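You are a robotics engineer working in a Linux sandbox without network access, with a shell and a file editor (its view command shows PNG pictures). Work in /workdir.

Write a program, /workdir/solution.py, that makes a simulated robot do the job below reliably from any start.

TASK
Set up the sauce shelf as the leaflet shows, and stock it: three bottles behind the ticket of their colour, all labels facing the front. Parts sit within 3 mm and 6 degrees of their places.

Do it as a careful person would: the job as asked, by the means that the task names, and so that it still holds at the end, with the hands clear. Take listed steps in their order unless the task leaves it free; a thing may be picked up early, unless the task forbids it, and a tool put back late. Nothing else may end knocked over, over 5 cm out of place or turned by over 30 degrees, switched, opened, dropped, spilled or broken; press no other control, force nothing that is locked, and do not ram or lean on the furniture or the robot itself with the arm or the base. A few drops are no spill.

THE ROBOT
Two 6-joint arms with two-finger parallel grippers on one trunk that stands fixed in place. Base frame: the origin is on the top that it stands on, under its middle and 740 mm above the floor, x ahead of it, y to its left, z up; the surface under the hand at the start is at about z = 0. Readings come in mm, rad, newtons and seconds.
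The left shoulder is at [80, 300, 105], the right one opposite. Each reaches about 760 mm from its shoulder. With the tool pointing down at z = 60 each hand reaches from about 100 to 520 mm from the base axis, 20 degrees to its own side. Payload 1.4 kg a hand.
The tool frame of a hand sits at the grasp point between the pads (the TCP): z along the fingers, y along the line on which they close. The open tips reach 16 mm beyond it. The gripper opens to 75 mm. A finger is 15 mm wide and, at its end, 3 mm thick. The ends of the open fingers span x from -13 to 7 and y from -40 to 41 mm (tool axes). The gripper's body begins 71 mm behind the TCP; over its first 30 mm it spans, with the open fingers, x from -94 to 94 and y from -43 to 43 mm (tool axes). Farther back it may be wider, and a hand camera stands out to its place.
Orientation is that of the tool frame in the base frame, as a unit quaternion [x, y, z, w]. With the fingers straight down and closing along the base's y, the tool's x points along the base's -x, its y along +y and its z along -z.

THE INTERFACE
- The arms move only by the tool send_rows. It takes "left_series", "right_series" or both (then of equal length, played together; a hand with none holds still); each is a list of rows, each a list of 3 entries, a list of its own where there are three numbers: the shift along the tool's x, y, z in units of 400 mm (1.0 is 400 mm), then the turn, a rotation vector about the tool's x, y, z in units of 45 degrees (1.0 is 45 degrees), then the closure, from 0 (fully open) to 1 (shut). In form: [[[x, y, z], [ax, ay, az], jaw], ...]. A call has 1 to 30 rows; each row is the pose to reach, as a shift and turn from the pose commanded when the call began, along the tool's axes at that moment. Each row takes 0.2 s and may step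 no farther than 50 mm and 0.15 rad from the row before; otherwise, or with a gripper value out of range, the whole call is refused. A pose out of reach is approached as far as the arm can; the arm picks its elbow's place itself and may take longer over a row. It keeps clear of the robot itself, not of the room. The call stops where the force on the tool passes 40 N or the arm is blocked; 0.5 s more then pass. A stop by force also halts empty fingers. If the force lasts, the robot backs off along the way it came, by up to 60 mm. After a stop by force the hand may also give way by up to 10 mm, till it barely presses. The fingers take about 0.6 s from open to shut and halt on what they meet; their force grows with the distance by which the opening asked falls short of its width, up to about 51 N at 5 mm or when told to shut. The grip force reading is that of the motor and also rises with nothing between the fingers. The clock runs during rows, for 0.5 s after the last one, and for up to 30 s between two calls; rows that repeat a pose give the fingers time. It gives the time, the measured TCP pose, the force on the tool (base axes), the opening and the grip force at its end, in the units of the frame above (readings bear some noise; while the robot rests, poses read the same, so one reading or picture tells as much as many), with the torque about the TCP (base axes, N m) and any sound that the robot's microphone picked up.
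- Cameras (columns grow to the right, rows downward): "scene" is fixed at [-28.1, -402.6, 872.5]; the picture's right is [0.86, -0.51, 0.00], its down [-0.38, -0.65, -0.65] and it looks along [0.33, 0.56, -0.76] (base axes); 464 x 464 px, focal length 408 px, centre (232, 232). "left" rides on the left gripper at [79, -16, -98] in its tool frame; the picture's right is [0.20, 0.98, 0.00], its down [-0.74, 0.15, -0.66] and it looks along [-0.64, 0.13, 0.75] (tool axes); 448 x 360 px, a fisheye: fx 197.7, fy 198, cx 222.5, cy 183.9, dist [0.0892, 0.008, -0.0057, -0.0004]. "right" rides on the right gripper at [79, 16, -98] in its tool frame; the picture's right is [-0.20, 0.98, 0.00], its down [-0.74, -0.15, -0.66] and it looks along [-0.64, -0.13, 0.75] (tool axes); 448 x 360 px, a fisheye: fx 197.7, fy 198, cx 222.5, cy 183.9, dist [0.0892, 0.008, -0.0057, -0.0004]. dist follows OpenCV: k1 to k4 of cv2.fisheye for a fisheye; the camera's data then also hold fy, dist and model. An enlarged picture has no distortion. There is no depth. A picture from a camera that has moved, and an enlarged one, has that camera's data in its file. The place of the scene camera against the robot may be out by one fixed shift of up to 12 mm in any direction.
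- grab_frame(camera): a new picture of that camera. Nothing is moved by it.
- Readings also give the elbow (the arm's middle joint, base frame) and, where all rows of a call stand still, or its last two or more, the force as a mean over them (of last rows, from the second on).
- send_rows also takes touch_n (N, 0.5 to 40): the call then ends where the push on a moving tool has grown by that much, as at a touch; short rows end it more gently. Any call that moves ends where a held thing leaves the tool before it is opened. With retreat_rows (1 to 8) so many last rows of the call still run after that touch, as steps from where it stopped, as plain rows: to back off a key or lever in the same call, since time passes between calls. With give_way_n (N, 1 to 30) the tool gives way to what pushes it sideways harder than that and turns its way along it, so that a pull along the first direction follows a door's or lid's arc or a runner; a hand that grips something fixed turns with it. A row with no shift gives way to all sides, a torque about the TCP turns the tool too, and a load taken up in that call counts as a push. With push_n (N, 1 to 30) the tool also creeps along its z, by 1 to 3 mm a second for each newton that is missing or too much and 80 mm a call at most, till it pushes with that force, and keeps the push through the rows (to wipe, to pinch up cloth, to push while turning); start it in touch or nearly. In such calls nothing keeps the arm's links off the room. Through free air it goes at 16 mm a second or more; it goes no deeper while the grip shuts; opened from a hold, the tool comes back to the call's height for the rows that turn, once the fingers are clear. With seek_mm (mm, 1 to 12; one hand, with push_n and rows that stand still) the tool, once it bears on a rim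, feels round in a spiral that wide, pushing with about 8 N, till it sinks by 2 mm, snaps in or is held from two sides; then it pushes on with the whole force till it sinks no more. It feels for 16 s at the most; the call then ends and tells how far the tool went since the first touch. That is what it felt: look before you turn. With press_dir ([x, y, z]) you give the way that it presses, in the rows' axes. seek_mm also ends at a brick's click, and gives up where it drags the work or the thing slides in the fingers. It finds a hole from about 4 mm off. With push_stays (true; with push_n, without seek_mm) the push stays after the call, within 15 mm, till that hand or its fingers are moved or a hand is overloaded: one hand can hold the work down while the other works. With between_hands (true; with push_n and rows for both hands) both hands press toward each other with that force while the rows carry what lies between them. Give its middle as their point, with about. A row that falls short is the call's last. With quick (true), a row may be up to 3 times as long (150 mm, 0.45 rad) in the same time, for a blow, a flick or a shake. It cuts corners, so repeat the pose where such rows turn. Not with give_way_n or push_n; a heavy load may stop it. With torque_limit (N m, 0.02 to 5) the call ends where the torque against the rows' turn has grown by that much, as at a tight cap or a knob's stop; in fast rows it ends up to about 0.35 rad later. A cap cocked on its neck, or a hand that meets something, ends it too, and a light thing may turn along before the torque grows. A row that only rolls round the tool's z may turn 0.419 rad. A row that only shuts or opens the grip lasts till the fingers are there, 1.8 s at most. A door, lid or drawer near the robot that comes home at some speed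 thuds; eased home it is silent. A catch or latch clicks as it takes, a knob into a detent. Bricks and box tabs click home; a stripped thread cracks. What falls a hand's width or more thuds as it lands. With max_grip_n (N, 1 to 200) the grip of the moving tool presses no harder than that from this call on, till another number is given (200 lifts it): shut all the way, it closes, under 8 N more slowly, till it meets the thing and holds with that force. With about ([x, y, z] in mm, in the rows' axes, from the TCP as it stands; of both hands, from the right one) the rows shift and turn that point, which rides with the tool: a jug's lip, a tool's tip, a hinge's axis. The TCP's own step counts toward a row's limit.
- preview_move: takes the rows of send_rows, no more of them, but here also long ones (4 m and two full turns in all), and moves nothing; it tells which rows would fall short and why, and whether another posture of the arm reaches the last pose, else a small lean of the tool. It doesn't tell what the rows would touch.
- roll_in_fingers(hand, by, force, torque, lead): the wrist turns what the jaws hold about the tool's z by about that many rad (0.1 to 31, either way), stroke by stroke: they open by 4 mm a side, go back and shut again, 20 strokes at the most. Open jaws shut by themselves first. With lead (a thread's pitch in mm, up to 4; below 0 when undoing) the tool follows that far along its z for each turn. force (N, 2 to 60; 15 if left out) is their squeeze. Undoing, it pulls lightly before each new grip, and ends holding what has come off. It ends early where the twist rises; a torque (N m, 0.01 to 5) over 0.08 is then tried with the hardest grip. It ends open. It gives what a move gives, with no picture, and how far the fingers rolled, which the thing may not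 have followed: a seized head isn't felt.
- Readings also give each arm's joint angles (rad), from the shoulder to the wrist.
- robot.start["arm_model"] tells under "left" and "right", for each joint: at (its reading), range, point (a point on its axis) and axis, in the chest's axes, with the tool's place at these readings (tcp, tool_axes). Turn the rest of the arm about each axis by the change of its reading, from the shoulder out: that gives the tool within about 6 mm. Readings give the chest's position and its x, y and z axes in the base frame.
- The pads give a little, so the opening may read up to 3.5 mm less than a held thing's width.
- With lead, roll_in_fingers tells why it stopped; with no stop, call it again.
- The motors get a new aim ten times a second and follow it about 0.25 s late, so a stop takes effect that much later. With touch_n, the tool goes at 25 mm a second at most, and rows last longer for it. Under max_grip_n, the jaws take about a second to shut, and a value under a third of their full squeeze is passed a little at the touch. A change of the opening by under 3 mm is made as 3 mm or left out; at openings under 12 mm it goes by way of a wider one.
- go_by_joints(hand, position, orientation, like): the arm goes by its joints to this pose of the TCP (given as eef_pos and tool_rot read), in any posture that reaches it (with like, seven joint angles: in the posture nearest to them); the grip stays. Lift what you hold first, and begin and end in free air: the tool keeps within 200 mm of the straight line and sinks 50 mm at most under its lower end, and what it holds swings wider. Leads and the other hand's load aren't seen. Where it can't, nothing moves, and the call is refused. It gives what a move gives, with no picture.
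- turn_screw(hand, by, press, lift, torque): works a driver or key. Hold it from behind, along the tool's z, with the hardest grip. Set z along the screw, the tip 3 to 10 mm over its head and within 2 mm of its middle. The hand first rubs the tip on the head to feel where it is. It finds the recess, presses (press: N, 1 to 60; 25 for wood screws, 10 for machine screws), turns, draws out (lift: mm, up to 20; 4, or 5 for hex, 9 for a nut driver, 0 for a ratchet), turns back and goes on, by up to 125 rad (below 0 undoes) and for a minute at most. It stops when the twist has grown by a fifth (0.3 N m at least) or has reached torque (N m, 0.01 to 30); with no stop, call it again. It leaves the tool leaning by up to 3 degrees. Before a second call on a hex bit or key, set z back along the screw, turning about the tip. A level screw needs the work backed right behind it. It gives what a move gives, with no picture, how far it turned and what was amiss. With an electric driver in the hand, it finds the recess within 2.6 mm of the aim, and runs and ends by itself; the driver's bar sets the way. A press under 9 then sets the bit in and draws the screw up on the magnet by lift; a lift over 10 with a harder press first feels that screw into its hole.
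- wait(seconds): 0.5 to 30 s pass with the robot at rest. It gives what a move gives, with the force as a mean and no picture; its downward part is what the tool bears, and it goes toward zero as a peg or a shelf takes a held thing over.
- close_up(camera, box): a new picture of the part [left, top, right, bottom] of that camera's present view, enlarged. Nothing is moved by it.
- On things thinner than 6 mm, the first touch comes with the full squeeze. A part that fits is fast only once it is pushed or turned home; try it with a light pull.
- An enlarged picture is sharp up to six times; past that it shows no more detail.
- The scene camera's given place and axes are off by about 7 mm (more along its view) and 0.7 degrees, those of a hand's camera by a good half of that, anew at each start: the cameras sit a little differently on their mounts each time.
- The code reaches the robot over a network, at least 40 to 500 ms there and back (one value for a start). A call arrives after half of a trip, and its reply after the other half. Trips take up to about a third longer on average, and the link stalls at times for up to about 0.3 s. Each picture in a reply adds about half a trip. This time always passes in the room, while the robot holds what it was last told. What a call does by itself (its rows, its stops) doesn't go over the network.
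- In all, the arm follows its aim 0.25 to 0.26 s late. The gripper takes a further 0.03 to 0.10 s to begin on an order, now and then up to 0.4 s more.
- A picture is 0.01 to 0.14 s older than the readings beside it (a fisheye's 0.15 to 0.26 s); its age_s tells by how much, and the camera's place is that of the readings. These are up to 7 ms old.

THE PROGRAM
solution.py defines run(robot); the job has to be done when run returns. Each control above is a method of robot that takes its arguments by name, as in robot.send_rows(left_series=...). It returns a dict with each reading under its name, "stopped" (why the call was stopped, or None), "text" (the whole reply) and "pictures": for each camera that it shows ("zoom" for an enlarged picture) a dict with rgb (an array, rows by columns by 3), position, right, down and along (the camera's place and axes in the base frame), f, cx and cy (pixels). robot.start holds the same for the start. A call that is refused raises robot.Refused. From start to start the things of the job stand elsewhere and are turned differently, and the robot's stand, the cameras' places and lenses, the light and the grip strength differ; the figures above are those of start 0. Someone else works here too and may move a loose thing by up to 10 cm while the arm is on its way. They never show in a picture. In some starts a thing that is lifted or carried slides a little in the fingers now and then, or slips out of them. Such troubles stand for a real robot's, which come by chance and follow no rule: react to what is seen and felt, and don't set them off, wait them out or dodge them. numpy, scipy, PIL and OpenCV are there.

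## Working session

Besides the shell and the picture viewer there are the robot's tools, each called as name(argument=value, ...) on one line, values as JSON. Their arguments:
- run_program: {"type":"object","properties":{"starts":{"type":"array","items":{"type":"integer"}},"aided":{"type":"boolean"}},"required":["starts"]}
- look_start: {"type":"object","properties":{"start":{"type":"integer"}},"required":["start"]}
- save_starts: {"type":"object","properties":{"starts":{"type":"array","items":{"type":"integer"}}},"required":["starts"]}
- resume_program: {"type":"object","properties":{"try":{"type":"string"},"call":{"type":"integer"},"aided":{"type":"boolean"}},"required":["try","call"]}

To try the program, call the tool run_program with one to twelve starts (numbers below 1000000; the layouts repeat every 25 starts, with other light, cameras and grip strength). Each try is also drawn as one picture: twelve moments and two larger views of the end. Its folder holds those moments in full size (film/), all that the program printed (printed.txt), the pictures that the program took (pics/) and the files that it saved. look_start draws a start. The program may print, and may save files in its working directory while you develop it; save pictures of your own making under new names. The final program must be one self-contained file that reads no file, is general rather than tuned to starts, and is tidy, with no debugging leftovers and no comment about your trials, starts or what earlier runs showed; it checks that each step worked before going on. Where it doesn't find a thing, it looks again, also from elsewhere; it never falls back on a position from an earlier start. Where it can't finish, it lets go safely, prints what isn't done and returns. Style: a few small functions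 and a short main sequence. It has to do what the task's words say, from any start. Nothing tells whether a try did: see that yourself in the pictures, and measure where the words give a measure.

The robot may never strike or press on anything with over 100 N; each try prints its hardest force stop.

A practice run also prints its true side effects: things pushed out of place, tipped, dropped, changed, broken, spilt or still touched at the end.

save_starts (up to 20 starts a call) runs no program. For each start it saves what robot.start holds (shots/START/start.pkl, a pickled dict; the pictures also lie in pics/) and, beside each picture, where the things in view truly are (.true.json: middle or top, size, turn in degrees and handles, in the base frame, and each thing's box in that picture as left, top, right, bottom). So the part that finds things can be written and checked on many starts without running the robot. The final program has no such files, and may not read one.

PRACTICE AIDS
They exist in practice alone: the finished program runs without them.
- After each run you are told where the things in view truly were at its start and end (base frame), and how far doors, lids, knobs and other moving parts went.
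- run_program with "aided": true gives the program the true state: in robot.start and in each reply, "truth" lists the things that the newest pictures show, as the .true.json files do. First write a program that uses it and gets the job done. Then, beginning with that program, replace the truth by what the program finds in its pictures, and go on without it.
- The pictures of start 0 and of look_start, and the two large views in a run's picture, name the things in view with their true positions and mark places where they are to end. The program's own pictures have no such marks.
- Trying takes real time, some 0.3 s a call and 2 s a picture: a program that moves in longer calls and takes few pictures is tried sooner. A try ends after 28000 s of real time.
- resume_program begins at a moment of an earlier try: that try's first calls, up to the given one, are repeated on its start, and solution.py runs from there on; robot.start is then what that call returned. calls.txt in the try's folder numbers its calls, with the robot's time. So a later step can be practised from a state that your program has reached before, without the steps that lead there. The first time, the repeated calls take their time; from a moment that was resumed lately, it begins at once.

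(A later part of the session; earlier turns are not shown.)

run_program(starts=[0,3,4,18,1,9], aided=true)

```text
start 0: the program ran to its end; ended at 482 s after 270 calls; force stops 0; side effects: sauce header is still touched; picture: runs/020_start0/film.png
truly, at the start (base frame, mm): shelf deck middle [288.0, 204.0, 18.0], turned -94.0 degrees; lane divider middle [387.0, 381.0, 48.0], turned 7.0 degrees; lane divider middle [382.0, 414.0, 48.0], turned 7.0 degrees; lane divider middle [378.0, 448.0, 48.0], turned 7.0 degrees; lane divider middle [373.0, 482.0, 48.0], turned 7.0 degrees; front fence middle [369.0, 516.0, 45.0], turned 7.0 degrees; back board middle [358.0, 601.0, 94.0], turned 7.0 degrees; header sign middle [364.0, 557.0, 30.0], turned 7.0 degrees; price ticket middle [186.0, -116.0, 30.0], turned -60.0 degrees; mild sauce bottle middle [305.0, -75.0, 59.0], turned -55.0 degrees; mild sauce bottle middle [452.0, 94.0, 59.0], turned -144.0 degrees; mild sauce bottle middle [607.0, -103.0, 59.0], turned -105.0 degrees; price ticket middle [108.0, 19.0, 30.0], turned -60.0 degrees; medium sauce bottle middle [305.0, -174.0, 59.0], turned -146.0 degrees; medium sauce bottle middle [392.0, -12.0, 59.0], turned -13.0 degrees; medium sauce bottle middle [469.0, 7.0, 59.0], turned -160.0 degrees
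truly, at the end (base frame, mm): shelf deck middle [288.0, 204.0, 18.0], turned -94.0 degrees; lane divider middle [301.0, 299.0, 53.0], turned -4.0 degrees; lane divider middle [297.0, 235.0, 53.0], turned -4.0 degrees; lane divider middle [293.0, 171.0, 53.0], turned -4.0 degrees; lane divider middle [288.0, 107.0, 53.0], turned -4.0 degrees; front fence middle [369.0, 516.0, 45.0], turned 7.0 degrees; back board middle [376.0, 198.0, 99.0], turned -94.0 degrees; header sign middle [236.0, 59.0, 197.0], turned -105.0 degrees; mild sauce bottle middle [305.0, -75.0, 59.0], turned -55.0 degrees; mild sauce bottle middle [452.0, 94.0, 59.0], turned -144.0 degrees; mild sauce bottle middle [607.0, -103.0, 59.0], turned -105.0 degrees; price ticket middle [108.0, 19.0, 30.0], turned -60.0 degrees; medium sauce bottle middle [305.0, -174.0, 59.0], turned -146.0 degrees; medium sauce bottle middle [392.0, -12.0, 59.0], turned -13.0 degrees; medium sauce bottle middle [469.0, 7.0, 59.0], turned -160.0 degrees; price ticket middle [147.0, -49.0, 30.0], turned -60.0 degrees

start 3: the program ran to its end; ended at 607 s after 345 calls; force stops 0; side effects: none; picture: runs/020_start3/film.png
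truly, at the start (base frame, mm): shelf deck middle [377.0, 269.0, 18.0], turned -175.0 degrees; lane divider middle [283.0, 475.0, 48.0], turned 29.0 degrees; lane divider middle [266.0, 505.0, 48.0], turned 29.0 degrees; lane divider middle [250.0, 535.0, 48.0], turned 29.0 degrees; lane divider middle [234.0, 565.0, 48.0], turned 29.0 degrees; front fence middle [217.0, 595.0, 45.0], turned 29.0 degrees; back board middle [176.0, 670.0, 94.0], turned 29.0 degrees; header sign middle [197.0, 631.0, 30.0], turned 29.0 degrees; price ticket middle [219.0, -92.0, 30.0], turned -92.0 degrees; mild sauce bottle middle [305.0, 25.0, 59.0], turned -55.0 degrees; mild sauce bottle middle [387.0, 107.0, 59.0], turned -140.0 degrees; mild sauce bottle middle [462.0, -76.0, 59.0], turned -80.0 degrees; price ticket middle [225.0, 64.0, 30.0], turned -92.0 degrees; medium sauce bottle middle [297.0, -57.0, 59.0], turned -99.0 degrees; medium sauce bottle middle [387.0, 25.0, 59.0], turned -30.0 degrees; medium sauce bottle middle [469.0, 107.0, 59.0], turned -160.0 degrees
truly, at the end (base frame, mm): shelf deck middle [377.0, 269.0, 18.0], turned -175.0 degrees; lane divider middle [346.0, 259.0, 53.0], turned -86.0 degrees; lane divider middle [409.0, 264.0, 53.0], turned -86.0 degrees; lane divider middle [282.0, 254.0, 53.0], turned -85.0 degrees; lane divider middle [473.0, 269.0, 53.0], turned -85.0 degrees; front fence middle [217.0, 595.0, 45.0], turned 29.0 degrees; back board middle [384.0, 180.0, 99.0], turned 5.0 degrees; header sign middle [384.0, 180.0, 197.0], turned -175.0 degrees; price ticket middle [219.0, -92.0, 30.0], turned -92.0 degrees; mild sauce bottle middle [305.0, 25.0, 59.0], turned -55.0 degrees; mild sauce bottle middle [387.0, 107.0, 59.0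], turned -140.0 degrees; mild sauce bottle middle [462.0, -76.0, 59.0], turned -80.0 degrees; price ticket middle [225.0, 64.0, 30.0], turned -92.0 degrees; medium sauce bottle middle [297.0, -57.0, 59.0], turned -99.0 degrees; medium sauce bottle middle [387.0, 25.0, 59.0], turned -30.0 degrees; medium sauce bottle middle [469.0, 107.0, 59.0], turned -160.0 degrees

start 4: the program ran to its end; ended at 828 s after 606 calls; force stops 0; side effects: ticket mild is still touched; picture: runs/020_start4/film.png
truly, at the start (base frame, mm): shelf deck middle [355.0, 199.0, 18.0], turned -80.0 degrees; lane divider middle [349.0, 372.0, 48.0], turned 6.0 degrees; lane divider middle [345.0, 406.0, 48.0], turned 6.0 degrees; lane divider middle [341.0, 440.0, 48.0], turned 6.0 degrees; lane divider middle [338.0, 473.0, 48.0], turned 6.0 degrees; front fence middle [334.0, 508.0, 45.0], turned 6.0 degrees; back board middle [325.0, 593.0, 94.0], turned 6.0 degrees; header sign middle [329.0, 549.0, 30.0], turned 6.0 degrees; price ticket middle [122.0, -48.0, 30.0], turned -96.0 degrees; mild sauce bottle middle [305.0, -75.0, 59.0], turned -55.0 degrees; mild sauce bottle middle [387.0, 7.0, 59.0], turned -140.0 degrees; mild sauce bottle middle [566.0, -130.0, 59.0], turned -59.0 degrees; price ticket middle [138.0, 107.0, 30.0], turned -96.0 degrees; medium sauce bottle middle [306.0, -170.0, 59.0], turned -120.0 degrees; medium sauce bottle middle [387.0, -75.0, 59.0], turned -30.0 degrees; medium sauce bottle middle [473.0, 15.0, 59.0], turned -174.0 degrees
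truly, at the end (base frame, mm): shelf deck middle [355.0, 199.0, 18.0], turned -80.0 degrees; lane divider middle [346.0, 294.0, 53.0], turned 10.0 degrees; lane divider middle [357.0, 231.0, 53.0], turned 10.0 degrees; lane divider middle [368.0, 168.0, 53.0], turned 10.0 degrees; lane divider middle [379.0, 105.0, 53.0], turned 10.0 degrees; front fence middle [283.0, 187.0, 50.0], turned -80.0 degrees; back board middle [443.0, 214.0, 99.0], turned -80.0 degrees; header sign middle [443.0, 213.0, 197.0], turned -80.0 degrees; price ticket middle [251.0, 249.0, 68.0], turned -80.0 degrees; mild sauce bottle middle [305.0, -75.0, 59.0], turned -55.0 degrees; mild sauce bottle middle [387.0, 7.0, 59.0], turned -140.0 degrees; mild sauce bottle middle [566.0, -130.0, 59.0], turned -59.0 degrees; price ticket middle [264.0, 183.0, 47.0], turned -80.0 degrees; medium sauce bottle middle [306.0, -170.0, 59.0], turned -120.0 degrees; medium sauce bottle middle [387.0, -75.0, 59.0], turned -30.0 degrees; medium sauce bottle middle [473.0, 15.0, 59.0], turned -174.0 degrees

start 18: the program ran to its end; ended at 653 s after 554 calls; force stops 0; side effects: ticket medium is still touched; picture: runs/020_start18/film.png
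truly, at the start (base frame, mm): shelf deck middle [377.0, 194.0, 18.0], turned -84.0 degrees; lane divider middle [261.0, 412.0, 48.0], turned -25.0 degrees; lane divider middle [276.0, 443.0, 48.0], turned -25.0 degrees; lane divider middle [290.0, 474.0, 48.0], turned -25.0 degrees; lane divider middle [304.0, 505.0, 48.0], turned -25.0 degrees; front fence middle [319.0, 537.0, 45.0], turned -25.0 degrees; back board middle [354.0, 614.0, 94.0], turned -25.0 degrees; header sign middle [336.0, 574.0, 30.0], turned -25.0 degrees; price ticket middle [150.0, -63.0, 30.0], turned -87.0 degrees; mild sauce bottle middle [305.0, -75.0, 59.0], turned -55.0 degrees; mild sauce bottle middle [387.0, 7.0, 59.0], turned -140.0 degrees; mild sauce bottle middle [532.0, -155.0, 59.0], turned -85.0 degrees; price ticket middle [143.0, 92.0, 30.0], turned -87.0 degrees; medium sauce bottle middle [304.0, -168.0, 59.0], turned -111.0 degrees; medium sauce bottle middle [387.0, -75.0, 59.0], turned -30.0 degrees; medium sauce bottle middle [473.0, 8.0, 59.0], turned -176.0 degrees
truly, at the end (base frame, mm): shelf deck middle [377.0, 194.0, 18.0], turned -84.0 degrees; lane divider middle [381.0, 226.0, 53.0], turned 6.0 degrees; lane divider middle [375.0, 290.0, 53.0], turned 5.0 degrees; lane divider middle [387.0, 163.0, 53.0], turned 5.0 degrees; lane divider middle [394.0, 99.0, 53.0], turned 5.0 degrees; front fence middle [304.0, 187.0, 50.0], turned -84.0 degrees; back board middle [466.0, 202.0, 99.0], turned -84.0 degrees; header sign middle [466.0, 202.0, 197.0], turned -84.0 degrees; price ticket middle [279.0, 248.0, 47.0], turned -84.0 degrees; mild sauce bottle middle [305.0, -75.0, 59.0], turned -55.0 degrees; mild sauce bottle middle [387.0, 7.0, 59.0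], turned -140.0 degrees; mild sauce bottle middle [532.0, -155.0, 59.0], turned -85.0 degrees; price ticket middle [283.0, 190.0, 70.0], turned -84.0 degrees; medium sauce bottle middle [304.0, -168.0, 59.0], turned -111.0 degrees; medium sauce bottle middle [387.0, -75.0, 59.0], turned -30.0 degrees; medium sauce bottle middle [473.0, 8.0, 59.0], turned -176.0 degrees

start 1: the program ran to its end; ended at 1199 s after 752 calls; force stops 0; side effects: none; picture: runs/020_start1/film.png
truly, at the start (base frame, mm): shelf deck middle [286.0, 188.0, 18.0], turned -80.0 degrees; lane divider middle [315.0, 391.0, 48.0], turned -7.0 degrees; lane divider middle [319.0, 424.0, 48.0], turned -7.0 degrees; lane divider middle [323.0, 458.0, 48.0], turned -7.0 degrees; lane divider middle [327.0, 492.0, 48.0], turned -7.0 degrees; front fence middle [331.0, 527.0, 45.0], turned -7.0 degrees; back board middle [342.0, 611.0, 94.0], turned -7.0 degrees; header sign middle [336.0, 567.0, 30.0], turned -7.0 degrees; price ticket middle [164.0, -159.0, 30.0], turned -111.0 degrees; mild sauce bottle middle [305.0, -75.0, 59.0], turned -55.0 degrees; mild sauce bottle middle [387.0, 7.0, 59.0], turned -140.0 degrees; mild sauce bottle middle [571.0, -140.0, 59.0], turned -47.0 degrees; price ticket middle [221.0, -13.0, 30.0], turned -111.0 degrees; medium sauce bottle middle [296.0, -164.0, 59.0], turned -116.0 degrees; medium sauce bottle middle [387.0, -75.0, 59.0], turned -30.0 degrees; medium sauce bottle middle [469.0, 7.0, 59.0], turned -160.0 degrees
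truly, at the end (base frame, mm): shelf deck middle [286.0, 188.0, 18.0], turned -80.0 degrees; lane divider middle [277.0, 284.0, 53.0], turned 10.0 degrees; lane divider middle [288.0, 221.0, 53.0], turned 10.0 degrees; lane divider middle [299.0, 156.0, 53.0], turned 10.0 degrees; lane divider middle [310.0, 95.0, 53.0], turned 10.0 degrees; front fence middle [214.0, 176.0, 50.0], turned -80.0 degrees; back board middle [376.0, 204.0, 99.0], turned -80.0 degrees; header sign middle [380.0, 205.0, 197.0], turned -80.0 degrees; price ticket middle [184.0, 235.0, 47.0], turned -80.0 degrees; mild sauce bottle middle [287.0, 253.0, 95.0], turned -86.0 degrees; mild sauce bottle middle [336.0, 261.0, 95.0], turned -81.0 degrees; mild sauce bottle middle [233.0, 250.0, 95.0], turned -78.0 degrees; price ticket middle [195.0, 172.0, 47.0], turned -80.0 degrees; medium sauce bottle middle [347.0, 197.0, 95.0], turned -79.0 degrees; medium sauce bottle middle [296.0, 192.0, 95.0], turned -79.0 degrees; medium sauce bottle middle [246.0, 177.0, 95.0], turned -74.0 degrees

start 9: the program ran to its end; ended at 966 s after 653 calls; force stops 0; side effects: ticket mild is still touched; picture: runs/020_start9/film.png
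truly, at the start (base frame, mm): shelf deck middle [295.0, 98.0, 18.0], turned -93.0 degrees; lane divider middle [277.0, 280.0, 48.0], turned -14.0 degrees; lane divider middle [285.0, 313.0, 48.0], turned -14.0 degrees; lane divider middle [293.0, 346.0, 48.0], turned -14.0 degrees; lane divider middle [302.0, 379.0, 48.0], turned -14.0 degrees; front fence middle [310.0, 413.0, 45.0], turned -14.0 degrees; back board middle [331.0, 496.0, 94.0], turned -14.0 degrees; header sign middle [320.0, 453.0, 30.0], turned -14.0 degrees; price ticket middle [113.0, -177.0, 30.0], turned -89.0 degrees; mild sauce bottle middle [305.0, -175.0, 59.0], turned -55.0 degrees; mild sauce bottle middle [387.0, -93.0, 59.0], turned -140.0 degrees; mild sauce bottle middle [522.0, -257.0, 59.0], turned -84.0 degrees; price ticket middle [110.0, -22.0, 30.0], turned -89.0 degrees; medium sauce bottle middle [300.0, -260.0, 59.0], turned -112.0 degrees; medium sauce bottle middle [387.0, -175.0, 59.0], turned -30.0 degrees; medium sauce bottle middle [476.0, -96.0, 59.0], turned -162.0 degrees
truly, at the end (base frame, mm): shelf deck middle [295.0, 98.0, 18.0], turned -93.0 degrees; lane divider middle [307.0, 193.0, 53.0], turned -3.0 degrees; lane divider middle [304.0, 129.0, 53.0], turned -3.0 degrees; lane divider middle [301.0, 66.0, 53.0], turned -3.0 degrees; lane divider middle [297.0, 2.0, 53.0], turned -3.0 degrees; front fence middle [222.0, 102.0, 50.0], turned -93.0 degrees; back board middle [384.0, 93.0, 99.0], turned -93.0 degrees; header sign middle [384.0, 93.0, 197.0], turned -93.0 degrees; price ticket middle [203.0, 160.0, 70.0], turned -93.0 degrees; mild sauce bottle middle [305.0, -175.0, 59.0], turned -55.0 degrees; mild sauce bottle middle [387.0, -93.0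, 59.0], turned -140.0 degrees; mild sauce bottle middle [522.0, -257.0, 59.0], turned -84.0 degrees; price ticket middle [203.0, 103.0, 47.0], turned -93.0 degrees; medium sauce bottle middle [300.0, -260.0, 59.0], turned -112.0 degrees; medium sauce bottle middle [387.0, -175.0, 59.0], turned -30.0 degrees; medium sauce bottle middle [476.0, -96.0, 59.0], turned -162.0 degrees
```

```bash
cd /workdir; for s in 0 3 4 18 9 1; do echo "=== $s"; grep -E "PLAN|SITS|STOP|SOUND|not seen|not found|Setback|Error" runs/020_start$s/say.txt | cut -c1-220; done
```

```text
=== 0
[99 221s c28] PLAN divider [('left', (0.99), ([ 0.,  0., 39.]), 20, 3), ('left', (0.99), ([ 0.,  0., 39.]), 20, 3)]
[128 266s c28] not seen after
[128 266s c28] SITS divider [0. 0. 0. 0. 0. 0.]
[128 266s c31] PLAN divider [('left', (0.99), ([ 0.,  0., 39.]), 10, 3), ('left', (0.99), ([ 0.,  0., 39.]), 10, 3)]
[156 306s c32] not seen after
[156 306s c32] SITS divider [0. 0. 0. 0. 0. 0.]
[156 306s c34] PLAN divider [('left', (0.99), ([ 0.,  0., 39.]), 10, 3), ('left', (0.99), ([ 0.,  0., 39.]), 10, 3)]
[188 350s c35] SITS divider [ 0.1  0.3 -1.8 -0.1 -0.1 -0. ]
[188 350s c35] PLAN divider [('left', (0.99), ([ 0.,  0., 39.]), 10, 3), ('left', (0.99), ([ 0.,  0., 39.]), 10, 3)]
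[217 390s c36] SITS divider [ 0.1  0.2 -1.4 -0.2  0.2 -0. ]
[217 390s c38] PLAN board [('left', (0.96), ([  0.,   0., 120.]), 30, 3), ('left', (0.58), ([  0.,   0., 120.]), 30, 5)]
[253 444s c39] not seen after
[253 444s c39] SITS board [0. 0. 0. 0. 0. 0.]
[253 444s c42] PLAN header [('left', (0.96), ([ 0.,  0., 49.]), 30, 3), ('left', (0.96), ([ 0.,  0., 49.]), 30, 2), ('right', (0.68), ([61.,  0., 24.]), 70, 2), ('right', (0.68), ([61.,  0., 24.]), 70, 3)]
    raise Setback(f"the {thing.shape.name} is not where it was")
<run_path>.Setback: the header is not where it was
=== 3
[96 208s c29] PLAN divider [('left', (0.99), ([ 0.,  0., 39.]), 20, 3), ('left', (0.99), ([ 0.,  0., 39.]), 20, 3)]
[133 266s c30] SITS divider [ 0.1 -0.1 -1.1 -0.3 -0.  -0.2]
[133 266s c34] PLAN divider [('left', (0.99), ([ 0.,  0., 39.]), 10, 3), ('left', (0.99), ([ 0.,  0., 39.]), 10, 3)]
[162 315s c35] SITS divider [ 0.  -0.  -0.9 -0.3  0.3 -0.2]
[162 315s c36] PLAN divider [('left', (0.99), ([ 0.,  0., 39.]), 20, 3), ('left', (0.99), ([ 0.,  0., 39.]), 20, 3)]
[188 356s c37] SITS divider [ 0.1 -0.2 -0.9 -0.1  0.1 -0.1]
[188 356s c38] PLAN divider [('left', (0.99), ([ 0.,  0., 39.]), 10, 3), ('left', (0.99), ([ 0.,  0., 39.]), 10, 3)]
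[214 396s c38] SITS divider [ 0.   0.1 -0.4 -0.2 -0.   0.1]
[214 396s c39] PLAN board [('left', (0.96), ([  0.,   0., 120.]), 30, 3), ('left', (0.96), ([  0.,   0., 120.]), 30, 3)]
[284 500s c41] not seen after
[284 500s c41] SITS board [0. 0. 0. 0. 0. 0.]
[284 500s c44] PLAN header [('left', (0.96), ([ 0.,  0., 49.]), 30, 3), ('left', (0.96), ([ 0.,  0., 49.]), 30, 2), ('right', (0.68), ([61.,  0., 24.]), 70, 2), ('right', (0.67), ([61.,  0., 24.]), 70, 3)]
[340 595s c45] SITS header [-0.3 -0.3  1.1  0.2  0.   0.1]
[340 595s c45] PLAN fence [('left', (0.99), ([ 0.,  0., 33.]), 20, 3), ('left', (0.99), ([ 0.,  0., 33.]), 20, 3)]
    raise Setback(f"the {thing.shape.name} is not where it was")
<run_path>.Setback: the fence is not where it was
=== 4
[94 194s c27] PLAN divider [('left', (0.99), ([ 0.,  0., 39.]), 10, 3), ('left', (0.99), ([ 0.,  0., 39.]), 10, 3)]
[123 236s c27] not seen after
[123 236s c27] SITS divider [0. 0. 0. 0. 0. 0.]
[123 236s c31] PLAN divider [('left', (0.99), ([ 0.,  0., 39.]), 10, 3), ('left', (0.99), ([ 0.,  0., 39.]), 10, 3)]
[152 273s c31] SITS divider [ 0.   0.2 -1.2  0.   0.3 -0.2]
[152 273s c33] PLAN divider [('left', (0.99), ([ 0.,  0., 39.]), 10, 3), ('left', (0.99), ([ 0.,  0., 39.]), 10, 3)]
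[181 308s c34] not seen after
[181 308s c34] SITS divider [0. 0. 0. 0. 0. 0.]
[181 308s c35] PLAN divider [('left', (0.99), ([ 0.,  0., 39.]), 10, 3), ('left', (0.99), ([ 0.,  0., 39.]), 10, 3)]
[218 350s c36] SITS divider [-0.1  0.  -0.6 -0.2  0.3 -0.1]
[218 350s c37] PLAN board [('left', (0.91), ([  0.,   0., 120.]), 50, 3), ('left', (0.88), ([  0.,   0., 120.]), 50, 3)]
[252 395s c38] SITS board [-0.1 -0.1  3.  -0.6 -0.9 -0.2]
[252 395s c39] PLAN board [('left', (0.88), ([  0.,   0., 120.]), 50, 3), ('left', (0.88), ([  0.,   0., 120.]), 50, 3)]
[308 456s c40] SITS board [ 0.  -0.   2.8 -0.6 -0.1  0. ]
[308 456s c41] PLAN board [('left', (0.88), ([  0.,   0., 120.]), 50, 3), ('left', (0.88), ([  0.,   0., 120.]), 50, 3)]
[364 518s c42] not seen after
[364 518s c42] SITS board [0. 0. 0. 0. 0. 0.]
[364 518s c43] PLAN header [('left', (0.89), ([ 0.,  0., 49.]), 60, 3), ('left', (0.37), ([ 0.,  0., 49.]), 60, 3)]
[393 557s c43] SITS header [-0.  -0.1  0.5  0.2 -0.5  0.2]
[393 557s c44] PLAN fence [('left', (0.99), ([ 0.,  0., 33.]), 20, 3), ('left', (0.99), ([ 0.,  0., 33.]), 20, 3)]
[424 600s c45] SITS fence [-0.2  0.4 -0.4  0.  -0.3  0.1]
[424 600s c46] PLAN yellow ticket [('left', (0.96), ([ 0.,  0., 27.]), 0, 3), ('left', (0.78), ([ 0.,  0., 27.]), 0, 3)]
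[462 642s c47] SITS yellow ticket [-0.  -0.4  0.6 -0.6 -0.1 -0.2]
[462 642s c48] PLAN black ticket [('left', (0.99), ([ 0.,  0., 27.]), 10, 3), ('left', (0.76), ([ 0.,  0., 27.]), 10, 3)]
[537 742s c50] SITS black ticket [ 0.3 -0.2  0.9 -0.2  0.1  0. ]
[537 742s c51] PLAN green ticket [('left', (0.99), ([ 0.,  0., 27.]), 10, 3), ('left', (0.77), ([ 0.,  0., 27.]), 10, 3)]
    raise Setback(f"the {thing.shape.name} did not go in")
<run_path>.Setback: the green ticket did not go in
=== 18
[93 171s c28] PLAN divider [('left', (0.99), ([ 0.,  0., 39.]), 10, 3), ('left', (0.99), ([ 0.,  0., 39.]), 10, 3)]
[126 212s c29] SITS divider [ 0.1  0.4 -2.7  0.1 -0.2 -0.1]
[126 212s c34] PLAN divider [('left', (0.99), ([ 0.,  0., 39.]), 20, 3), ('left', (0.99), ([ 0.,  0., 39.]), 20, 3)]
[154 241s c34] not seen after
[154 241s c34] SITS divider [0. 0. 0. 0. 0. 0.]
[154 241s c37] PLAN divider [('left', (0.99), ([ 0.,  0., 39.]), 10, 3), ('left', (0.99), ([ 0.,  0., 39.]), 10, 3)]
[183 272s c38] not seen after
[183 272s c38] SITS divider [0. 0. 0. 0. 0. 0.]
[183 272s c39] PLAN divider [('left', (0.99), ([ 0.,  0., 39.]), 10, 3), ('left', (0.99), ([ 0.,  0., 39.]), 10, 3)]
[221 312s c40] not seen after
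[221 312s c40] SITS divider [0. 0. 0. 0. 0. 0.]
[221 312s c41] PLAN divider [('left', (0.99), ([ 0.,  0., 39.]), 10, 3), ('left', (0.99), ([ 0.,  0., 39.]), 10, 3)]
[250 343s c42] not seen after
[250 343s c42] SITS divider [0. 0. 0. 0. 0. 0.]
[250 343s c42] PLAN board [('left', (0.66), ([  0.,   0., 140.]), 60, 5), ('left', (0.66), ([  0.,   0., 140.]), 60, 5)]
[306 398s c44] SITS board [-0.   0.  -0.3 -0.2 -0.5 -0. ]
[306 398s c45] PLAN header [('left', (0.96), ([ 0.,  0., 49.]), 30, 3), ('left', (0.96), ([ 0.,  0., 49.]), 30, 2), ('right', (0.66), ([61.,  0., 49.]), 80, 2), ('right', (0.66), ([61.,  0., 49.]), 80, 3)]
[359 463s c47] SITS header [-0.1 -0.1  0.3  0.2 -0.1  0.2]
[359 463s c47] PLAN fence [('left', (0.99), ([ 0.,  0., 33.]), 20, 3), ('left', (0.99), ([ 0.,  0., 33.]), 20, 3)]
[427 535s c48] SITS fence [-0.1  0.3  0.6 -0.1 -1.  -0.1]
[427 535s c49] PLAN green ticket [('left', (0.99), ([ 0.,  0., 27.]), 10, 3), ('left', (0.77), ([ 0.,  0., 27.]), 10, 3)]
[485 586s c50] SITS green ticket [ 0.2  0.3  0.9 -0.2  0.2  0.2]
[485 586s c51] PLAN yellow ticket [('left', (0.99), ([ 0.,  0., 27.]), 10, 3), ('left', (0.71), ([ 0.,  0., 27.]), 10, 3)]
    raise Setback(f"the {thing.shape.name} did not go in")
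<run_path>.Setback: the yellow ticket did not go in
=== 9
[89 188s c30] PLAN divider [('left', (0.99), ([ 0.,  0., 39.]), 10, 3), ('left', (0.99), ([ 0.,  0., 39.]), 10, 3)]
[120 235s c30] SITS divider [-0.1  0.1 -2.7  0.1 -0.1  0. ]
[120 235s c35] PLAN divider [('left', (0.99), ([ 0.,  0., 39.]), 20, 3), ('left', (0.99), ([ 0.,  0., 39.]), 20, 3)]
[145 270s c36] SITS divider [ 0.2  0.1 -1.6  0.1 -0.5  0.1]
[145 270s c39] PLAN divider [('left', (0.99), ([ 0.,  0., 39.]), 10, 3), ('left', (0.99), ([ 0.,  0., 39.]), 10, 3)]
[174 308s c39] SITS divider [-0.1  0.2 -2.2  0.1  0.  -0.2]
[174 308s c41] PLAN divider [('left', (0.99), ([ 0.,  0., 39.]), 10, 3), ('left', (0.99), ([ 0.,  0., 39.]), 10, 3)]
[203 346s c42] SITS divider [ 0.3  0.3 -1.4  0.1 -0.1  0.1]
[203 346s c42] PLAN divider [('left', (0.99), ([ 0.,  0., 39.]), 10, 3), ('left', (0.99), ([ 0.,  0., 39.]), 10, 3)]
[233 389s c43] SITS divider [ 0.   0.1 -1.8 -0.1 -0.3 -0. ]
[233 389s c44] PLAN board [('left', (0.91), ([  0.,   0., 120.]), 50, 3), ('left', (0.88), ([  0.,   0., 120.]), 50, 3)]
[314 503s c46] SITS board [ 0.1  0.  -2.5 -0.1 -0.8 -0. ]
[314 503s c47] PLAN board [('right', (0.92), ([  0.,   0., 120.]), 40, 3), ('right', (0.92), ([  0.,   0., 120.]), 40, 3)]
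[354 560s c47] SITS board [ 0.1  0.2 -1.6 -0.1  0.4  0.2]
[354 560s c48] PLAN header [('left', (0.89), ([ 0.,  0., 49.]), 60, 3), ('left', (0.85), ([ 0.,  0., 49.]), 60, 3)]
[370 591s c48] parent not found
[391 612s c48] SITS header [-0.2  0.   0.3 -0.5 -1.  -0.1]
[391 612s c49] PLAN fence [('left', (0.99), ([ 0.,  0., 33.]), 20, 3), ('left', (0.99), ([ 0.,  0., 33.]), 20, 3)]
[422 654s c50] SITS fence [-0.1  0.4  0.1  0.  -0.5  0. ]
[422 654s c52] PLAN yellow ticket [('right', (0.99), ([ 0.,  0., 27.]), 10, 3), ('right', (0.7), ([ 0.,  0., 27.]), 10, 3)]
[456 709s c53] SITS yellow ticket [-0.3  0.2 -0.2 -0.  -0.  -0.1]
[456 709s c55] PLAN black ticket [('right', (0.96), ([ 0.,  0., 27.]), 0, 3), ('right', (0.7), ([ 0.,  0., 27.]), 0, 3)]
[515 781s c57] SITS black ticket [-0.3 -0.2 -1.3 -0.3 -0.8  0. ]
[515 781s c58] PLAN green ticket [('right', (0.46), ([ 0.,  0., 28.]), 0, 3), ('right', (0.46), ([ 0.,  0., 28.]), 0, 3), ('right', (0.9), ([ 7.,  0., 27.]), 10, 3), ('right', (0.5), ([ 7.,  0., 27.]), 10, 3)]
[563 845s c60] SITS green ticket [ 0.6  0.6 -0.7  0.8 -0.2  0.1]
[563 845s c62] PLAN green ticket [('right', (0.73), ([ 7.,  0., 27.]), 10, 3), ('right', (0.43), ([ 7.,  0., 27.]), 10, 3)]
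    raise Setback(f"the {thing.shape.name} did not go in")
<run_path>.Setback: the green ticket did not go in
=== 1
[92 182s c30] PLAN divider [('left', (0.99), ([ 0.,  0., 39.]), 10, 3), ('left', (0.99), ([ 0.,  0., 39.]), 10, 3)]
[129 233s c31] SITS divider [-0.1  0.  -0.2 -0.2  0.2 -0.1]
[129 233s c34] PLAN divider [('left', (0.99), ([ 0.,  0., 39.]), 10, 3), ('left', (0.99), ([ 0.,  0., 39.]), 10, 3)]
[159 271s c35] not seen after
[159 271s c35] SITS divider [0. 0. 0. 0. 0. 0.]
[159 271s c37] PLAN divider [('left', (0.99), ([ 0.,  0., 39.]), 10, 3), ('left', (0.99), ([ 0.,  0., 39.]), 10, 3)]
[190 310s c38] not seen after
[190 310s c38] SITS divider [0. 0. 0. 0. 0. 0.]
[190 310s c39] PLAN divider [('left', (0.99), ([ 0.,  0., 39.]), 10, 3), ('left', (0.99), ([ 0.,  0., 39.]), 10, 3)]
[246 386s c40] SITS divider [ 0.   0.2  0.4 -0.1  0.4 -0.1]
[246 386s c41] PLAN board [('left', (0.94), ([  0.,   0., 120.]), 40, 3), ('left', (0.9), ([  0.,   0., 120.]), 40, 3)]
[279 429s c42] SITS board [ 0.1  0.3 -1.1  0.1 -0.3 -0.1]
[279 429s c42] PLAN header [('left', (0.89), ([ 0.,  0., 49.]), 60, 3), ('left', (0.61), ([ 0.,  0., 49.]), 60, 3)]
[308 467s c43] SITS header [ 0.2 -0.1  1.2 -0.3  0.1  0.1]
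[308 467s c44] PLAN fence [('left', (0.99), ([ 0.,  0., 33.]), 20, 3), ('left', (0.99), ([ 0.,  0., 33.]), 20, 3)]
[345 517s c45] SITS fence [-0.2  0.4  1.2  0.2 -0.8 -0.1]
[345 517s c45] PLAN yellow ticket [('left', (0.99), ([ 0.,  0., 27.]), 10, 3), ('left', (0.64), ([ 0.,  0., 27.]), 10, 3)]
[391 573s c46] SITS yellow ticket [ 0.4 -0.2 -0.8 -0.2  0.3  0.1]
[391 573s c47] PLAN green ticket [('left', (0.99), ([ 0.,  0., 27.]), 20, 3), ('left', (0.64), ([ 0.,  0., 27.]), 20, 3)]
[418 609s c48] SITS green ticket [ 0.3 -0.7 -1.5 -0.   0.8  0.1]
[418 609s c48] PLAN black ticket [('left', (0.99), ([ 0.,  0., 27.]), 10, 3), ('left', (0.59), ([ 0.,  0., 27.]), 10, 3)]
[447 650s c49] SITS black ticket [ 0.   0.1 -0.7 -0.  -0.3  0.3]
[461 698s c73] PLAN green bottle [('left', (0.92), ([  0.,   0., 113.]), 50, 2), ('left', (0.92), ([  0.,   0., 113.]), 50, 4)]
[489 751s c76] SITS green bottle [ 2.2  0.1  0.   0.  -0.  -0.2]
[489 751s c86] PLAN black bottle [('right', (0.92), ([  0.,   0., 113.]), 50, 2), ('right', (0.91), ([  0.,   0., 113.]), 50, 4)]
[517 801s c88] SITS black bottle [-3.2  0.   0.1  0.   0.   0.1]
[517 801s c94] PLAN black bottle [('left', (0.92), ([  0.,   0., 113.]), 50, 4), ('left', (0.92), ([  0.,   0., 113.]), 50, 4)]
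[551 853s c96] SITS black bottle [0.7 0.8 0.1 0.  0.  0.8]
[551 853s c101] PLAN yellow bottle [('left', (0.92), ([  0.,   0., 113.]), 50, 2), ('left', (0.92), ([  0.,   0., 113.]), 50, 4)]
[576 894s c104] SITS yellow bottle [ 1.2 -0.9  0.1 -0.  -0.  -0.3]
[576 894s c112] PLAN black bottle [('right', (0.98), ([  0.,   0., 113.]), 30, 2), ('right', (0.98), ([  0.,   0., 113.]), 30, 4)]
[602 943s c115] SITS black bottle [ 0.   0.3  0.2  0.  -0.  -1.5]
[602 943s c121] PLAN yellow bottle [('right', (0.95), ([  0.,   0., 113.]), 40, 2), ('right', (0.94), ([  0.,   0., 113.]), 40, 4)]
[630 988s c124] SITS yellow bottle [-1.8  0.6 -0.1  0.   0.   0.2]
[630 988s c128] PLAN green bottle [('left', (0.88), ([  0.,   0., 113.]), 30, 2), ('left', (0.98), ([  0.,   0., 113.]), 30, 4)]
[657 1036s c132] SITS green bottle [ 0.7  1.3  0.3 -0.  -0.  -1.7]
[657 1036s c138] PLAN yellow bottle [('right', (0.86), ([  0.,   0., 113.]), 40, 2), ('right', (0.95), ([  0.,   0., 113.]), 40, 4)]
[686 1086s c141] SITS yellow bottle [-1.1  2.3  0.3 -0.   0.1 -0.8]
[686 1086s c144] PLAN green bottle [('right', (0.93), ([  0.,   0., 113.]), 45, 2), ('right', (0.93), ([  0.,   0., 113.]), 45, 2), ('right', (0.92), ([  0.,   0., 113.]), 50, 2), ('right', (0.92), ([  0.,   0., 113.]), 
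[708 1132s c145] SITS green bottle [ 2.7  2.9 -0.1 -0.  -0.  -0.2]
[708 1132s c148] PLAN green bottle [('right', (0.92), ([  0.,   0., 113.]), 50, 2), ('right', (0.92), ([  0.,   0., 113.]), 50, 4)]
[742 1180s c149] SITS green bottle [-8.6  3.2  0.3 -0.1 -0.   4.3]
[742 1180s c151] PLAN black bottle [('right', (0.87), ([  0.,   0., 113.]), 35, 2), ('right', (0.97), ([  0.,   0., 113.]), 35, 2), ('right', (0.88), ([  0.,   0., 113.]), 30, 2), ('right', (0.98), ([  0.,   0., 113.]), 
    raise Setback(f"the fingers did not close well on the {thing.shape.name}")
<run_path>.Setback: the fingers did not close well on the black bottle
```

View /workdir/runs/020_start1/film.png

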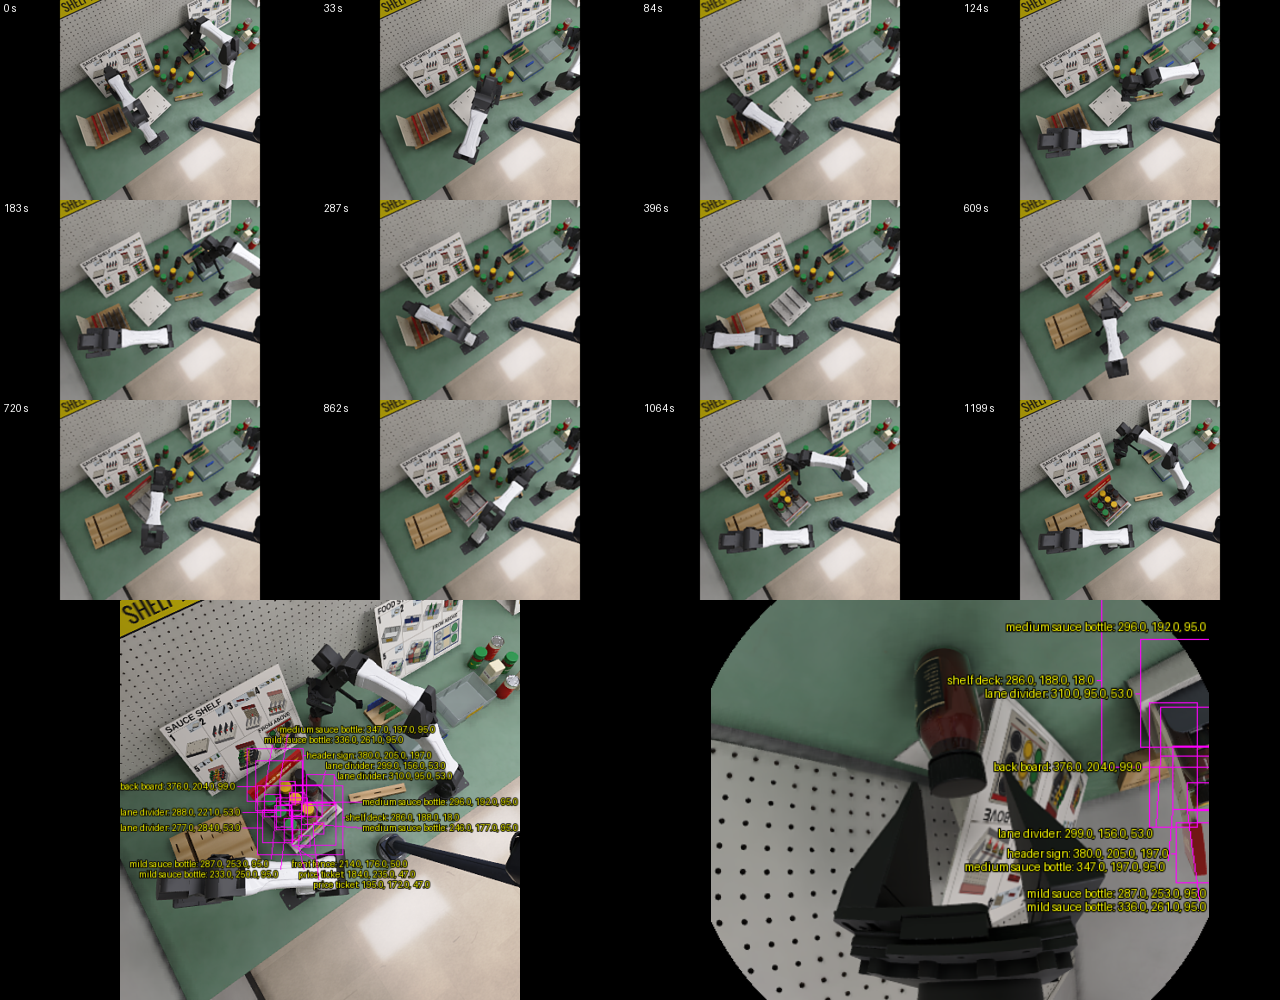

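```bash
cd /workdir && sed -n '/PLAN green ticket/,$p' runs/020_start4/say.txt | cut -c1-200 | head -90; cat tmp/log.py | head -80
```

```text
[537 742s c51] PLAN green ticket [('left', (0.99), ([ 0.,  0., 27.]), 10, 3), ('left', (0.77), ([ 0.,  0., 27.]), 10, 3)]
[539 746s c51]    locate holder ok 131 0.95 [-0.4 -0.1  0.7] [-0.1 -0.   0.1]
[540 746s c51]    locate green ticket ok 82 0.92 [ 0.3  0.1 -0.4] [-0.4  0.   0. ]
[548 757s c51] lift lag [-0.8 -1.5  0.8]
[551 762s c51]    locate deck ok 592 0.81 [-0.1 -0.3 -0.5] [-0.2 -0.1  0.2]
[552 762s c51]    locate green ticket ok 27 1.0 [1.8 0.1 1.6] [ 0.  -0.6 -0.1]
[556 768s c51]    locate deck ok 37 0.65 [-0.8  1.2  0.8] [0.4 0.  0.3]
[556 768s c51]    locate green ticket ok 27 0.94 [ 0.3  0.  -0.4] [ 0.  -0.2 -0. ]
[556 768s c51] line up [[0.5, 0.1, 13.9], [0.5, 0.0, 14.0]]
[557 769s c51] sunk [[0.3, -0.2, 13.2], [0.3, -0.3, 13.2]] [-0.3 -0.3  0.8 -0.7  0.2  0.3]
[558 771s c51] sunk [[0.5, -0.7, 9.9], [0.5, -0.8, 9.9]] [-0.3 -0.2  0.7 -0.8  0.4  0.6]
[559 772s c51] sunk [[-0.2, -0.7, 9.7], [-0.2, -0.6, 9.7]] [-0.3  0.2  1.3 -1.6  0.4  0.4]
[559 772s c51] sunk [[-0.2, -0.7, 9.7], [-0.2, -0.6, 9.7]] [-0.3  0.2  1.3 -1.6  0.4  0.4]
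[561 777s c51] sunk [[-0.8, -0.4, 9.1], [-0.8, -0.3, 9.1]] [-0.3  0.9  1.3 -2.   0.2  0.1]
[563 779s c51]    locate deck NO 40 0.57 [ 0.  0. -0.] [ 0. -0.  0.]
[563 779s c51]    locate green ticket ok 27 1.0 [ 0.3 -0.  -0.3] [-0.  -0.3  0. ]
[566 782s c51]    locate deck ok 34 1.0 [ 0.3 -1.4 -0.1] [-0.1  0.2 -0.5]
[566 782s c52]    locate green ticket ok 27 1.0 [ 0.  0. -0.] [ 0. -0. -0.]
[566 782s c52] line up [[0.5, 0.3, 15.3], [0.5, 0.6, 15.4]]
[567 784s c52] sunk [[-0.4, -0.6, 12.3], [-0.4, -0.6, 12.3]] [-0.4  0.3  0.5 -0.6  0.4  0. ]
[568 785s c52] sunk [[-0.5, 0.1, 9.8], [-0.5, 0.1, 9.8]] [-0.6  0.3  0.4 -0.6  0.4  0.2]
[569 786s c52] sunk [[0.6, 0.3, 9.3], [0.6, 0.3, 9.4]] [-0.5  0.5  1.1 -1.3  0.5  0.3]
[569 786s c52] sunk [[0.6, 0.3, 9.3], [0.6, 0.3, 9.4]] [-0.5  0.5  1.1 -1.3  0.5  0.3]
[571 791s c52] sunk [[0.5, 0.7, 8.8], [0.5, 0.6, 8.8]] [-0.4  1.1  1.1 -1.3  0.3  0.3]
[573 793s c52]    locate deck ok 37 0.7 [-1.2  1.9  1.7] [0.6 0.  0.4]
[573 793s c52]    locate green ticket ok 27 1.0 [ 0.1  0.  -0.1] [ 0. -0. -0.]
[577 797s c52]    locate deck ok 32 0.92 [ 0.2 -1.2 -0.3] [-0.1  0.1 -0.3]
[577 797s c52]    locate green ticket ok 27 0.94 [ 0.   0.  -0.1] [ 0.  0. -0.]
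[577 797s c52] line up [[0.1, 0.3, 14.1], [0.1, 0.5, 14.1]]
[578 798s c52] sunk [[-0.6, -0.3, 13.1], [-0.6, -0.3, 13.1]] [-0.5 -0.4  0.5 -0.5  0.3  0.3]
[579 800s c52] sunk [[-0.1, -0.1, 10.2], [-0.1, -0.1, 10.2]] [-0.4 -0.3  0.4 -0.5  0.2  0.2]
[580 801s c52] sunk [[0.4, -0.0, 8.4], [0.4, -0.1, 8.5]] [-0.3  0.1  0.7 -0.9  0.2  0.1]
[580 801s c52] sunk [[0.4, -0.0, 8.4], [0.4, -0.1, 8.5]] [-0.3  0.1  0.7 -0.9  0.2  0.1]
[580 801s c52] sunk [[0.4, -0.0, 8.4], [0.4, -0.1, 8.5]] [-0.3  0.1  0.7 -0.9  0.2  0.1]
[582 802s c52]    locate deck ok 29 0.95 [-0.5 -0.5 -0.8] [-0.1  0.1 -0.1]
[582 802s c52]    locate green ticket ok 27 0.94 [ 0.1  0.  -0.1] [-0. -0. -0.]
[582 802s c52] sunk [[0.9, 0.5, 8.3], [0.9, 0.5, 8.4]] [-0.1  1.   2.2 -2.8  0.1 -0. ]
[584 804s c52]    locate deck ok 32 0.96 [-0.5  0.1  0.1] [-0.   0.   0.1]
[584 804s c52]    locate green ticket ok 27 1.0 [ 0.1  0.  -0.1] [ 0.   0.1 -0. ]
[587 807s c52]    locate deck ok 30 1.0 [0.  0.4 0.3] [-0.  -0.   0.1]
[587 807s c52]    locate green ticket ok 27 0.94 [ 0.1  0.  -0.1] [ 0.  -0.1 -0. ]
[587 807s c52] line up [[-0.3, -0.6, 14.9], [-0.3, -0.7, 14.8]]
[588 809s c52] sunk [[-0.9, 0.5, 12.5], [-0.9, 0.5, 12.4]] [-0.3  0.2  0.6 -0.8 -0.1  0.4]
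[589 810s c52] sunk [[-1.0, -0.3, 9.5], [-1.0, -0.4, 9.4]] [-0.4 -0.   0.6 -0.9 -0.2  0.7]
[590 811s c52] sunk [[-0.7, -0.1, 8.0], [-0.7, -0.2, 8.0]] [-0.4  0.1  1.  -1.5 -0.3  0.8]
[590 811s c52] sunk [[-0.7, -0.1, 8.0], [-0.7, -0.2, 8.0]] [-0.4  0.1  1.  -1.5 -0.3  0.8]
[590 811s c52] sunk [[-0.7, -0.1, 8.0], [-0.7, -0.2, 8.0]] [-0.4  0.1  1.  -1.5 -0.3  0.8]
[592 813s c52]    locate deck ok 31 0.96 [ 1.1 -1.  -0.3] [-0.1 -0.1 -0.3]
[592 813s c52]    locate green ticket ok 27 0.94 [ 0.1  0.  -0.1] [-0.  -0.1 -0. ]
[592 813s c52] sunk [[-0.4, 0.7, 7.8], [-0.4, 0.9, 7.9]] [-0.3  1.   2.4 -3.3 -0.3  0.5]
[594 815s c52]    locate deck ok 39 0.81 [-0.9  0.1 -0.1] [-0.   0.2  0. ]
[594 815s c52]    locate green ticket ok 27 1.0 [-0.  0.  0.] [ 0.   0.1 -0. ]
[598 819s c53]    locate deck ok 30 0.91 [0.5 0.2 0.4] [ 0.  -0.1 -0. ]
[598 819s c53]    locate green ticket ok 27 0.94 [ 0.1  0.  -0.1] [ 0. -0. -0.]
[598 819s c53] line up [[-0.2, 0.0, 12.9], [-0.2, -0.0, 12.8]]
[599 820s c53] sunk [[-0.3, -0.5, 12.9], [-0.3, -0.5, 12.8]] [-0.3 -0.1  0.4 -0.5 -0.5  0.4]
[600 821s c53] sunk [[0.8, 0.7, 11.1], [0.8, 0.6, 11.2]] [-0.3  0.2  0.5 -0.5 -0.4  0.6]
[601 823s c53] sunk [[-0.4, -0.7, 7.9], [-0.4, -0.7, 8.0]] [-0.4  0.6  0.7 -1.  -0.3  0.7]
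[601 823s c53] sunk [[-0.4, -0.7, 7.9], [-0.4, -0.7, 8.0]] [-0.4  0.6  0.7 -1.  -0.3  0.7]
[601 823s c53] sunk [[-0.4, -0.7, 7.9], [-0.4, -0.7, 8.0]] [-0.4  0.6  0.7 -1.  -0.3  0.7]
[603 824s c53]    locate deck ok 28 0.95 [-1.   0.1 -0.7] [-0.1  0.2  0.1]
[603 824s c53]    locate green ticket ok 27 0.94 [ 0.  0. -0.] [ 0.   0.1 -0. ]
[603 824s c53] sunk [[0.6, -0.0, 7.8], [0.6, -0.1, 7.9]] [-0.5  1.1  2.2 -3.  -0.2  0.8]
[605 826s c53]    locate deck ok 32 0.88 [-0.5  0.2  0.3] [0.  0.  0.1]
[605 826s c53]    locate green ticket ok 27 1.0 [-0.  0. -0.] [-0. -0. -0.]
[606 828s c53] CRASH Traceback (most recent call last):
  File "solution.py", line 1994, in go
    try: run(robot)
         ~~~^^^^^^^
  File "solution.py", line 1944, in run
    set_up(cell)
    ~~~~~~^^^^^^
  File "solution.py", line 1936, in set_up
    do_step(cell, goals, done)
    ~~~~~~~^^^^^^^^^^^^^^^^^^^
  File "solution.py", line 1928, in do_step
    move(cell, thing, legs)
    ~~~~^^^^^^^^^^^^^^^^^^^
  File "solution.py", line 1864, in move
    put_down(cell, legs[0].put)
    ~~~~~~~~^^^^^^^^^^^^^^^^^^^
  File "solution.py", line 1840, in put_down
    (stand if is_round(thing.shape) else insert)(cell, arm, hold)
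    ~~~~~~~~~~~~~~~~~~~~~~~~~~~~~~~~~~~~~~~~~~~~^^^^^^^^^^^^^^^^^
  File "solution.py", line 1801, in insert
    raise Setback(f"the {thing.shape.name} did not go in")
<run_path>.Setback: the green ticket did not go in

[606 828s c53] END deck [351.8 198.4   0. ] -80.3
[606 828s c53] END rack [334.1 483.7   0.3] 6.1
import pickle,sys,json,time,glob,os
sys.path[:0]=['/workdir/tmp','/workdir/src']
from dev import overlay,truth,xyy,true_frames,Image,mont
import importlib
for _m in 'survey plan handle job'.split():
    if os.path.exists(f'/workdir/src/{_m}.py'): globals().update({k:v for k,v in vars(importlib.import_module(_m)).items() if not k.startswith('__')})
SHAPES={s.name:s for s in [DECK,RACK,HOLDER,DIVIDER,FENCE,BOARD,HEADER,ANY_TICKET,*TICKETS.values(),*BOTTLES.values()]}
SHAPES['ticket holder']=HOLDER
class Log:
    def __init__(s,run):
        run=run if '/' in run else glob.glob(f'/workdir/runs/{run}')[0]; s.run=run; s.L=[]; s.number=int(run.split('start')[-1].split('_')[0])
        with open(run+'/log.pkl','rb') as f:
            try:
                while True: s.L.append(pickle.load(f))
            except (EOFError,pickle.UnpicklingError): pass
        s.start=s.L[0]['reply']; s.snaps=[l for l in s.L if l['kind']=='snap']; s.calls={l['call']:l for l in s.L if l['kind']=='call'}
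    def grab_frame(s,camera,**k): return {'pictures':{camera:s.now['data'],'zoom':s.now['data']}}
    close_up=grab_frame
    def cell(s,l):
        c=Cell(s); S=l['state']; c.belief.x,c.belief.P=S['x'].copy(),S['P'].copy(); c.bounds=dict(S['bounds'])
        for d in S['things']:
            f=Frame.__new__(Frame); f.belief,f.shape,f.part,f.local=c.belief,SHAPES[d['name']],d['part'],d['local']; vars(f).update(d['extra']); c.things.append(f)
        for f,d in zip(c.things,S['things']): f.parent=None if d['parent'] is None else c.arms[d['parent']] if isinstance(d['parent'],str) else c.things[d['parent']]
        for k,d in S['cams'].items(): c.cameras[k].white=d['white']; c.cameras[k].local=d['local']; vars(c.cameras[k]).update(d['extra'])
        for k,d in S['arms'].items(): a=c.arms[k]; vars(a).update(d); a.held=None if d['held'] is None else c.things[d['held']]
        for n,sh in(('deck',DECK),('rack',RACK),('holder',HOLDER)): setattr(c,n,next((t for t in c.things if t.shape is sh),None))
        return c
    def at(s,l):
        if isinstance(l,int): l=min(s.snaps,key=lambda x:abs(x['call']-l))
        s.now=l; c=s.cell(l); return c,c.snap(l['cam'],l['box'])
    def end(s): return s.cell([l for l in s.L if 'state' in l][-1])
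def show(run,calls,out='/workdir/tmp/a.png',cols=4,size=448,lines=True):
    G=Log(run); ims=[]
    for l in G.snaps:
        if calls[0]<=l['call']<=calls[1] if isinstance(calls,tuple) else l['call'] in calls:
            c,p=G.at(l); ims.append((l['call'],overlay(c,p,k=max(1,size//440),mask=False) if lines else p.rgb))
    mont(ims[:cols*4],out,cols=cols,size=size)
if __name__=='__main__':
    a=sys.argv[2]; calls=tuple(map(int,a.split('-'))) if '-' in a else list(map(int,a.split(',')))
    show(sys.argv[1],calls,cols=int(sys.argv[3]) if len(sys.argv)>3 else 4,size=int(sys.argv[4]) if len(sys.argv)>4 else 448,lines=len(sys.argv)<=5)
```

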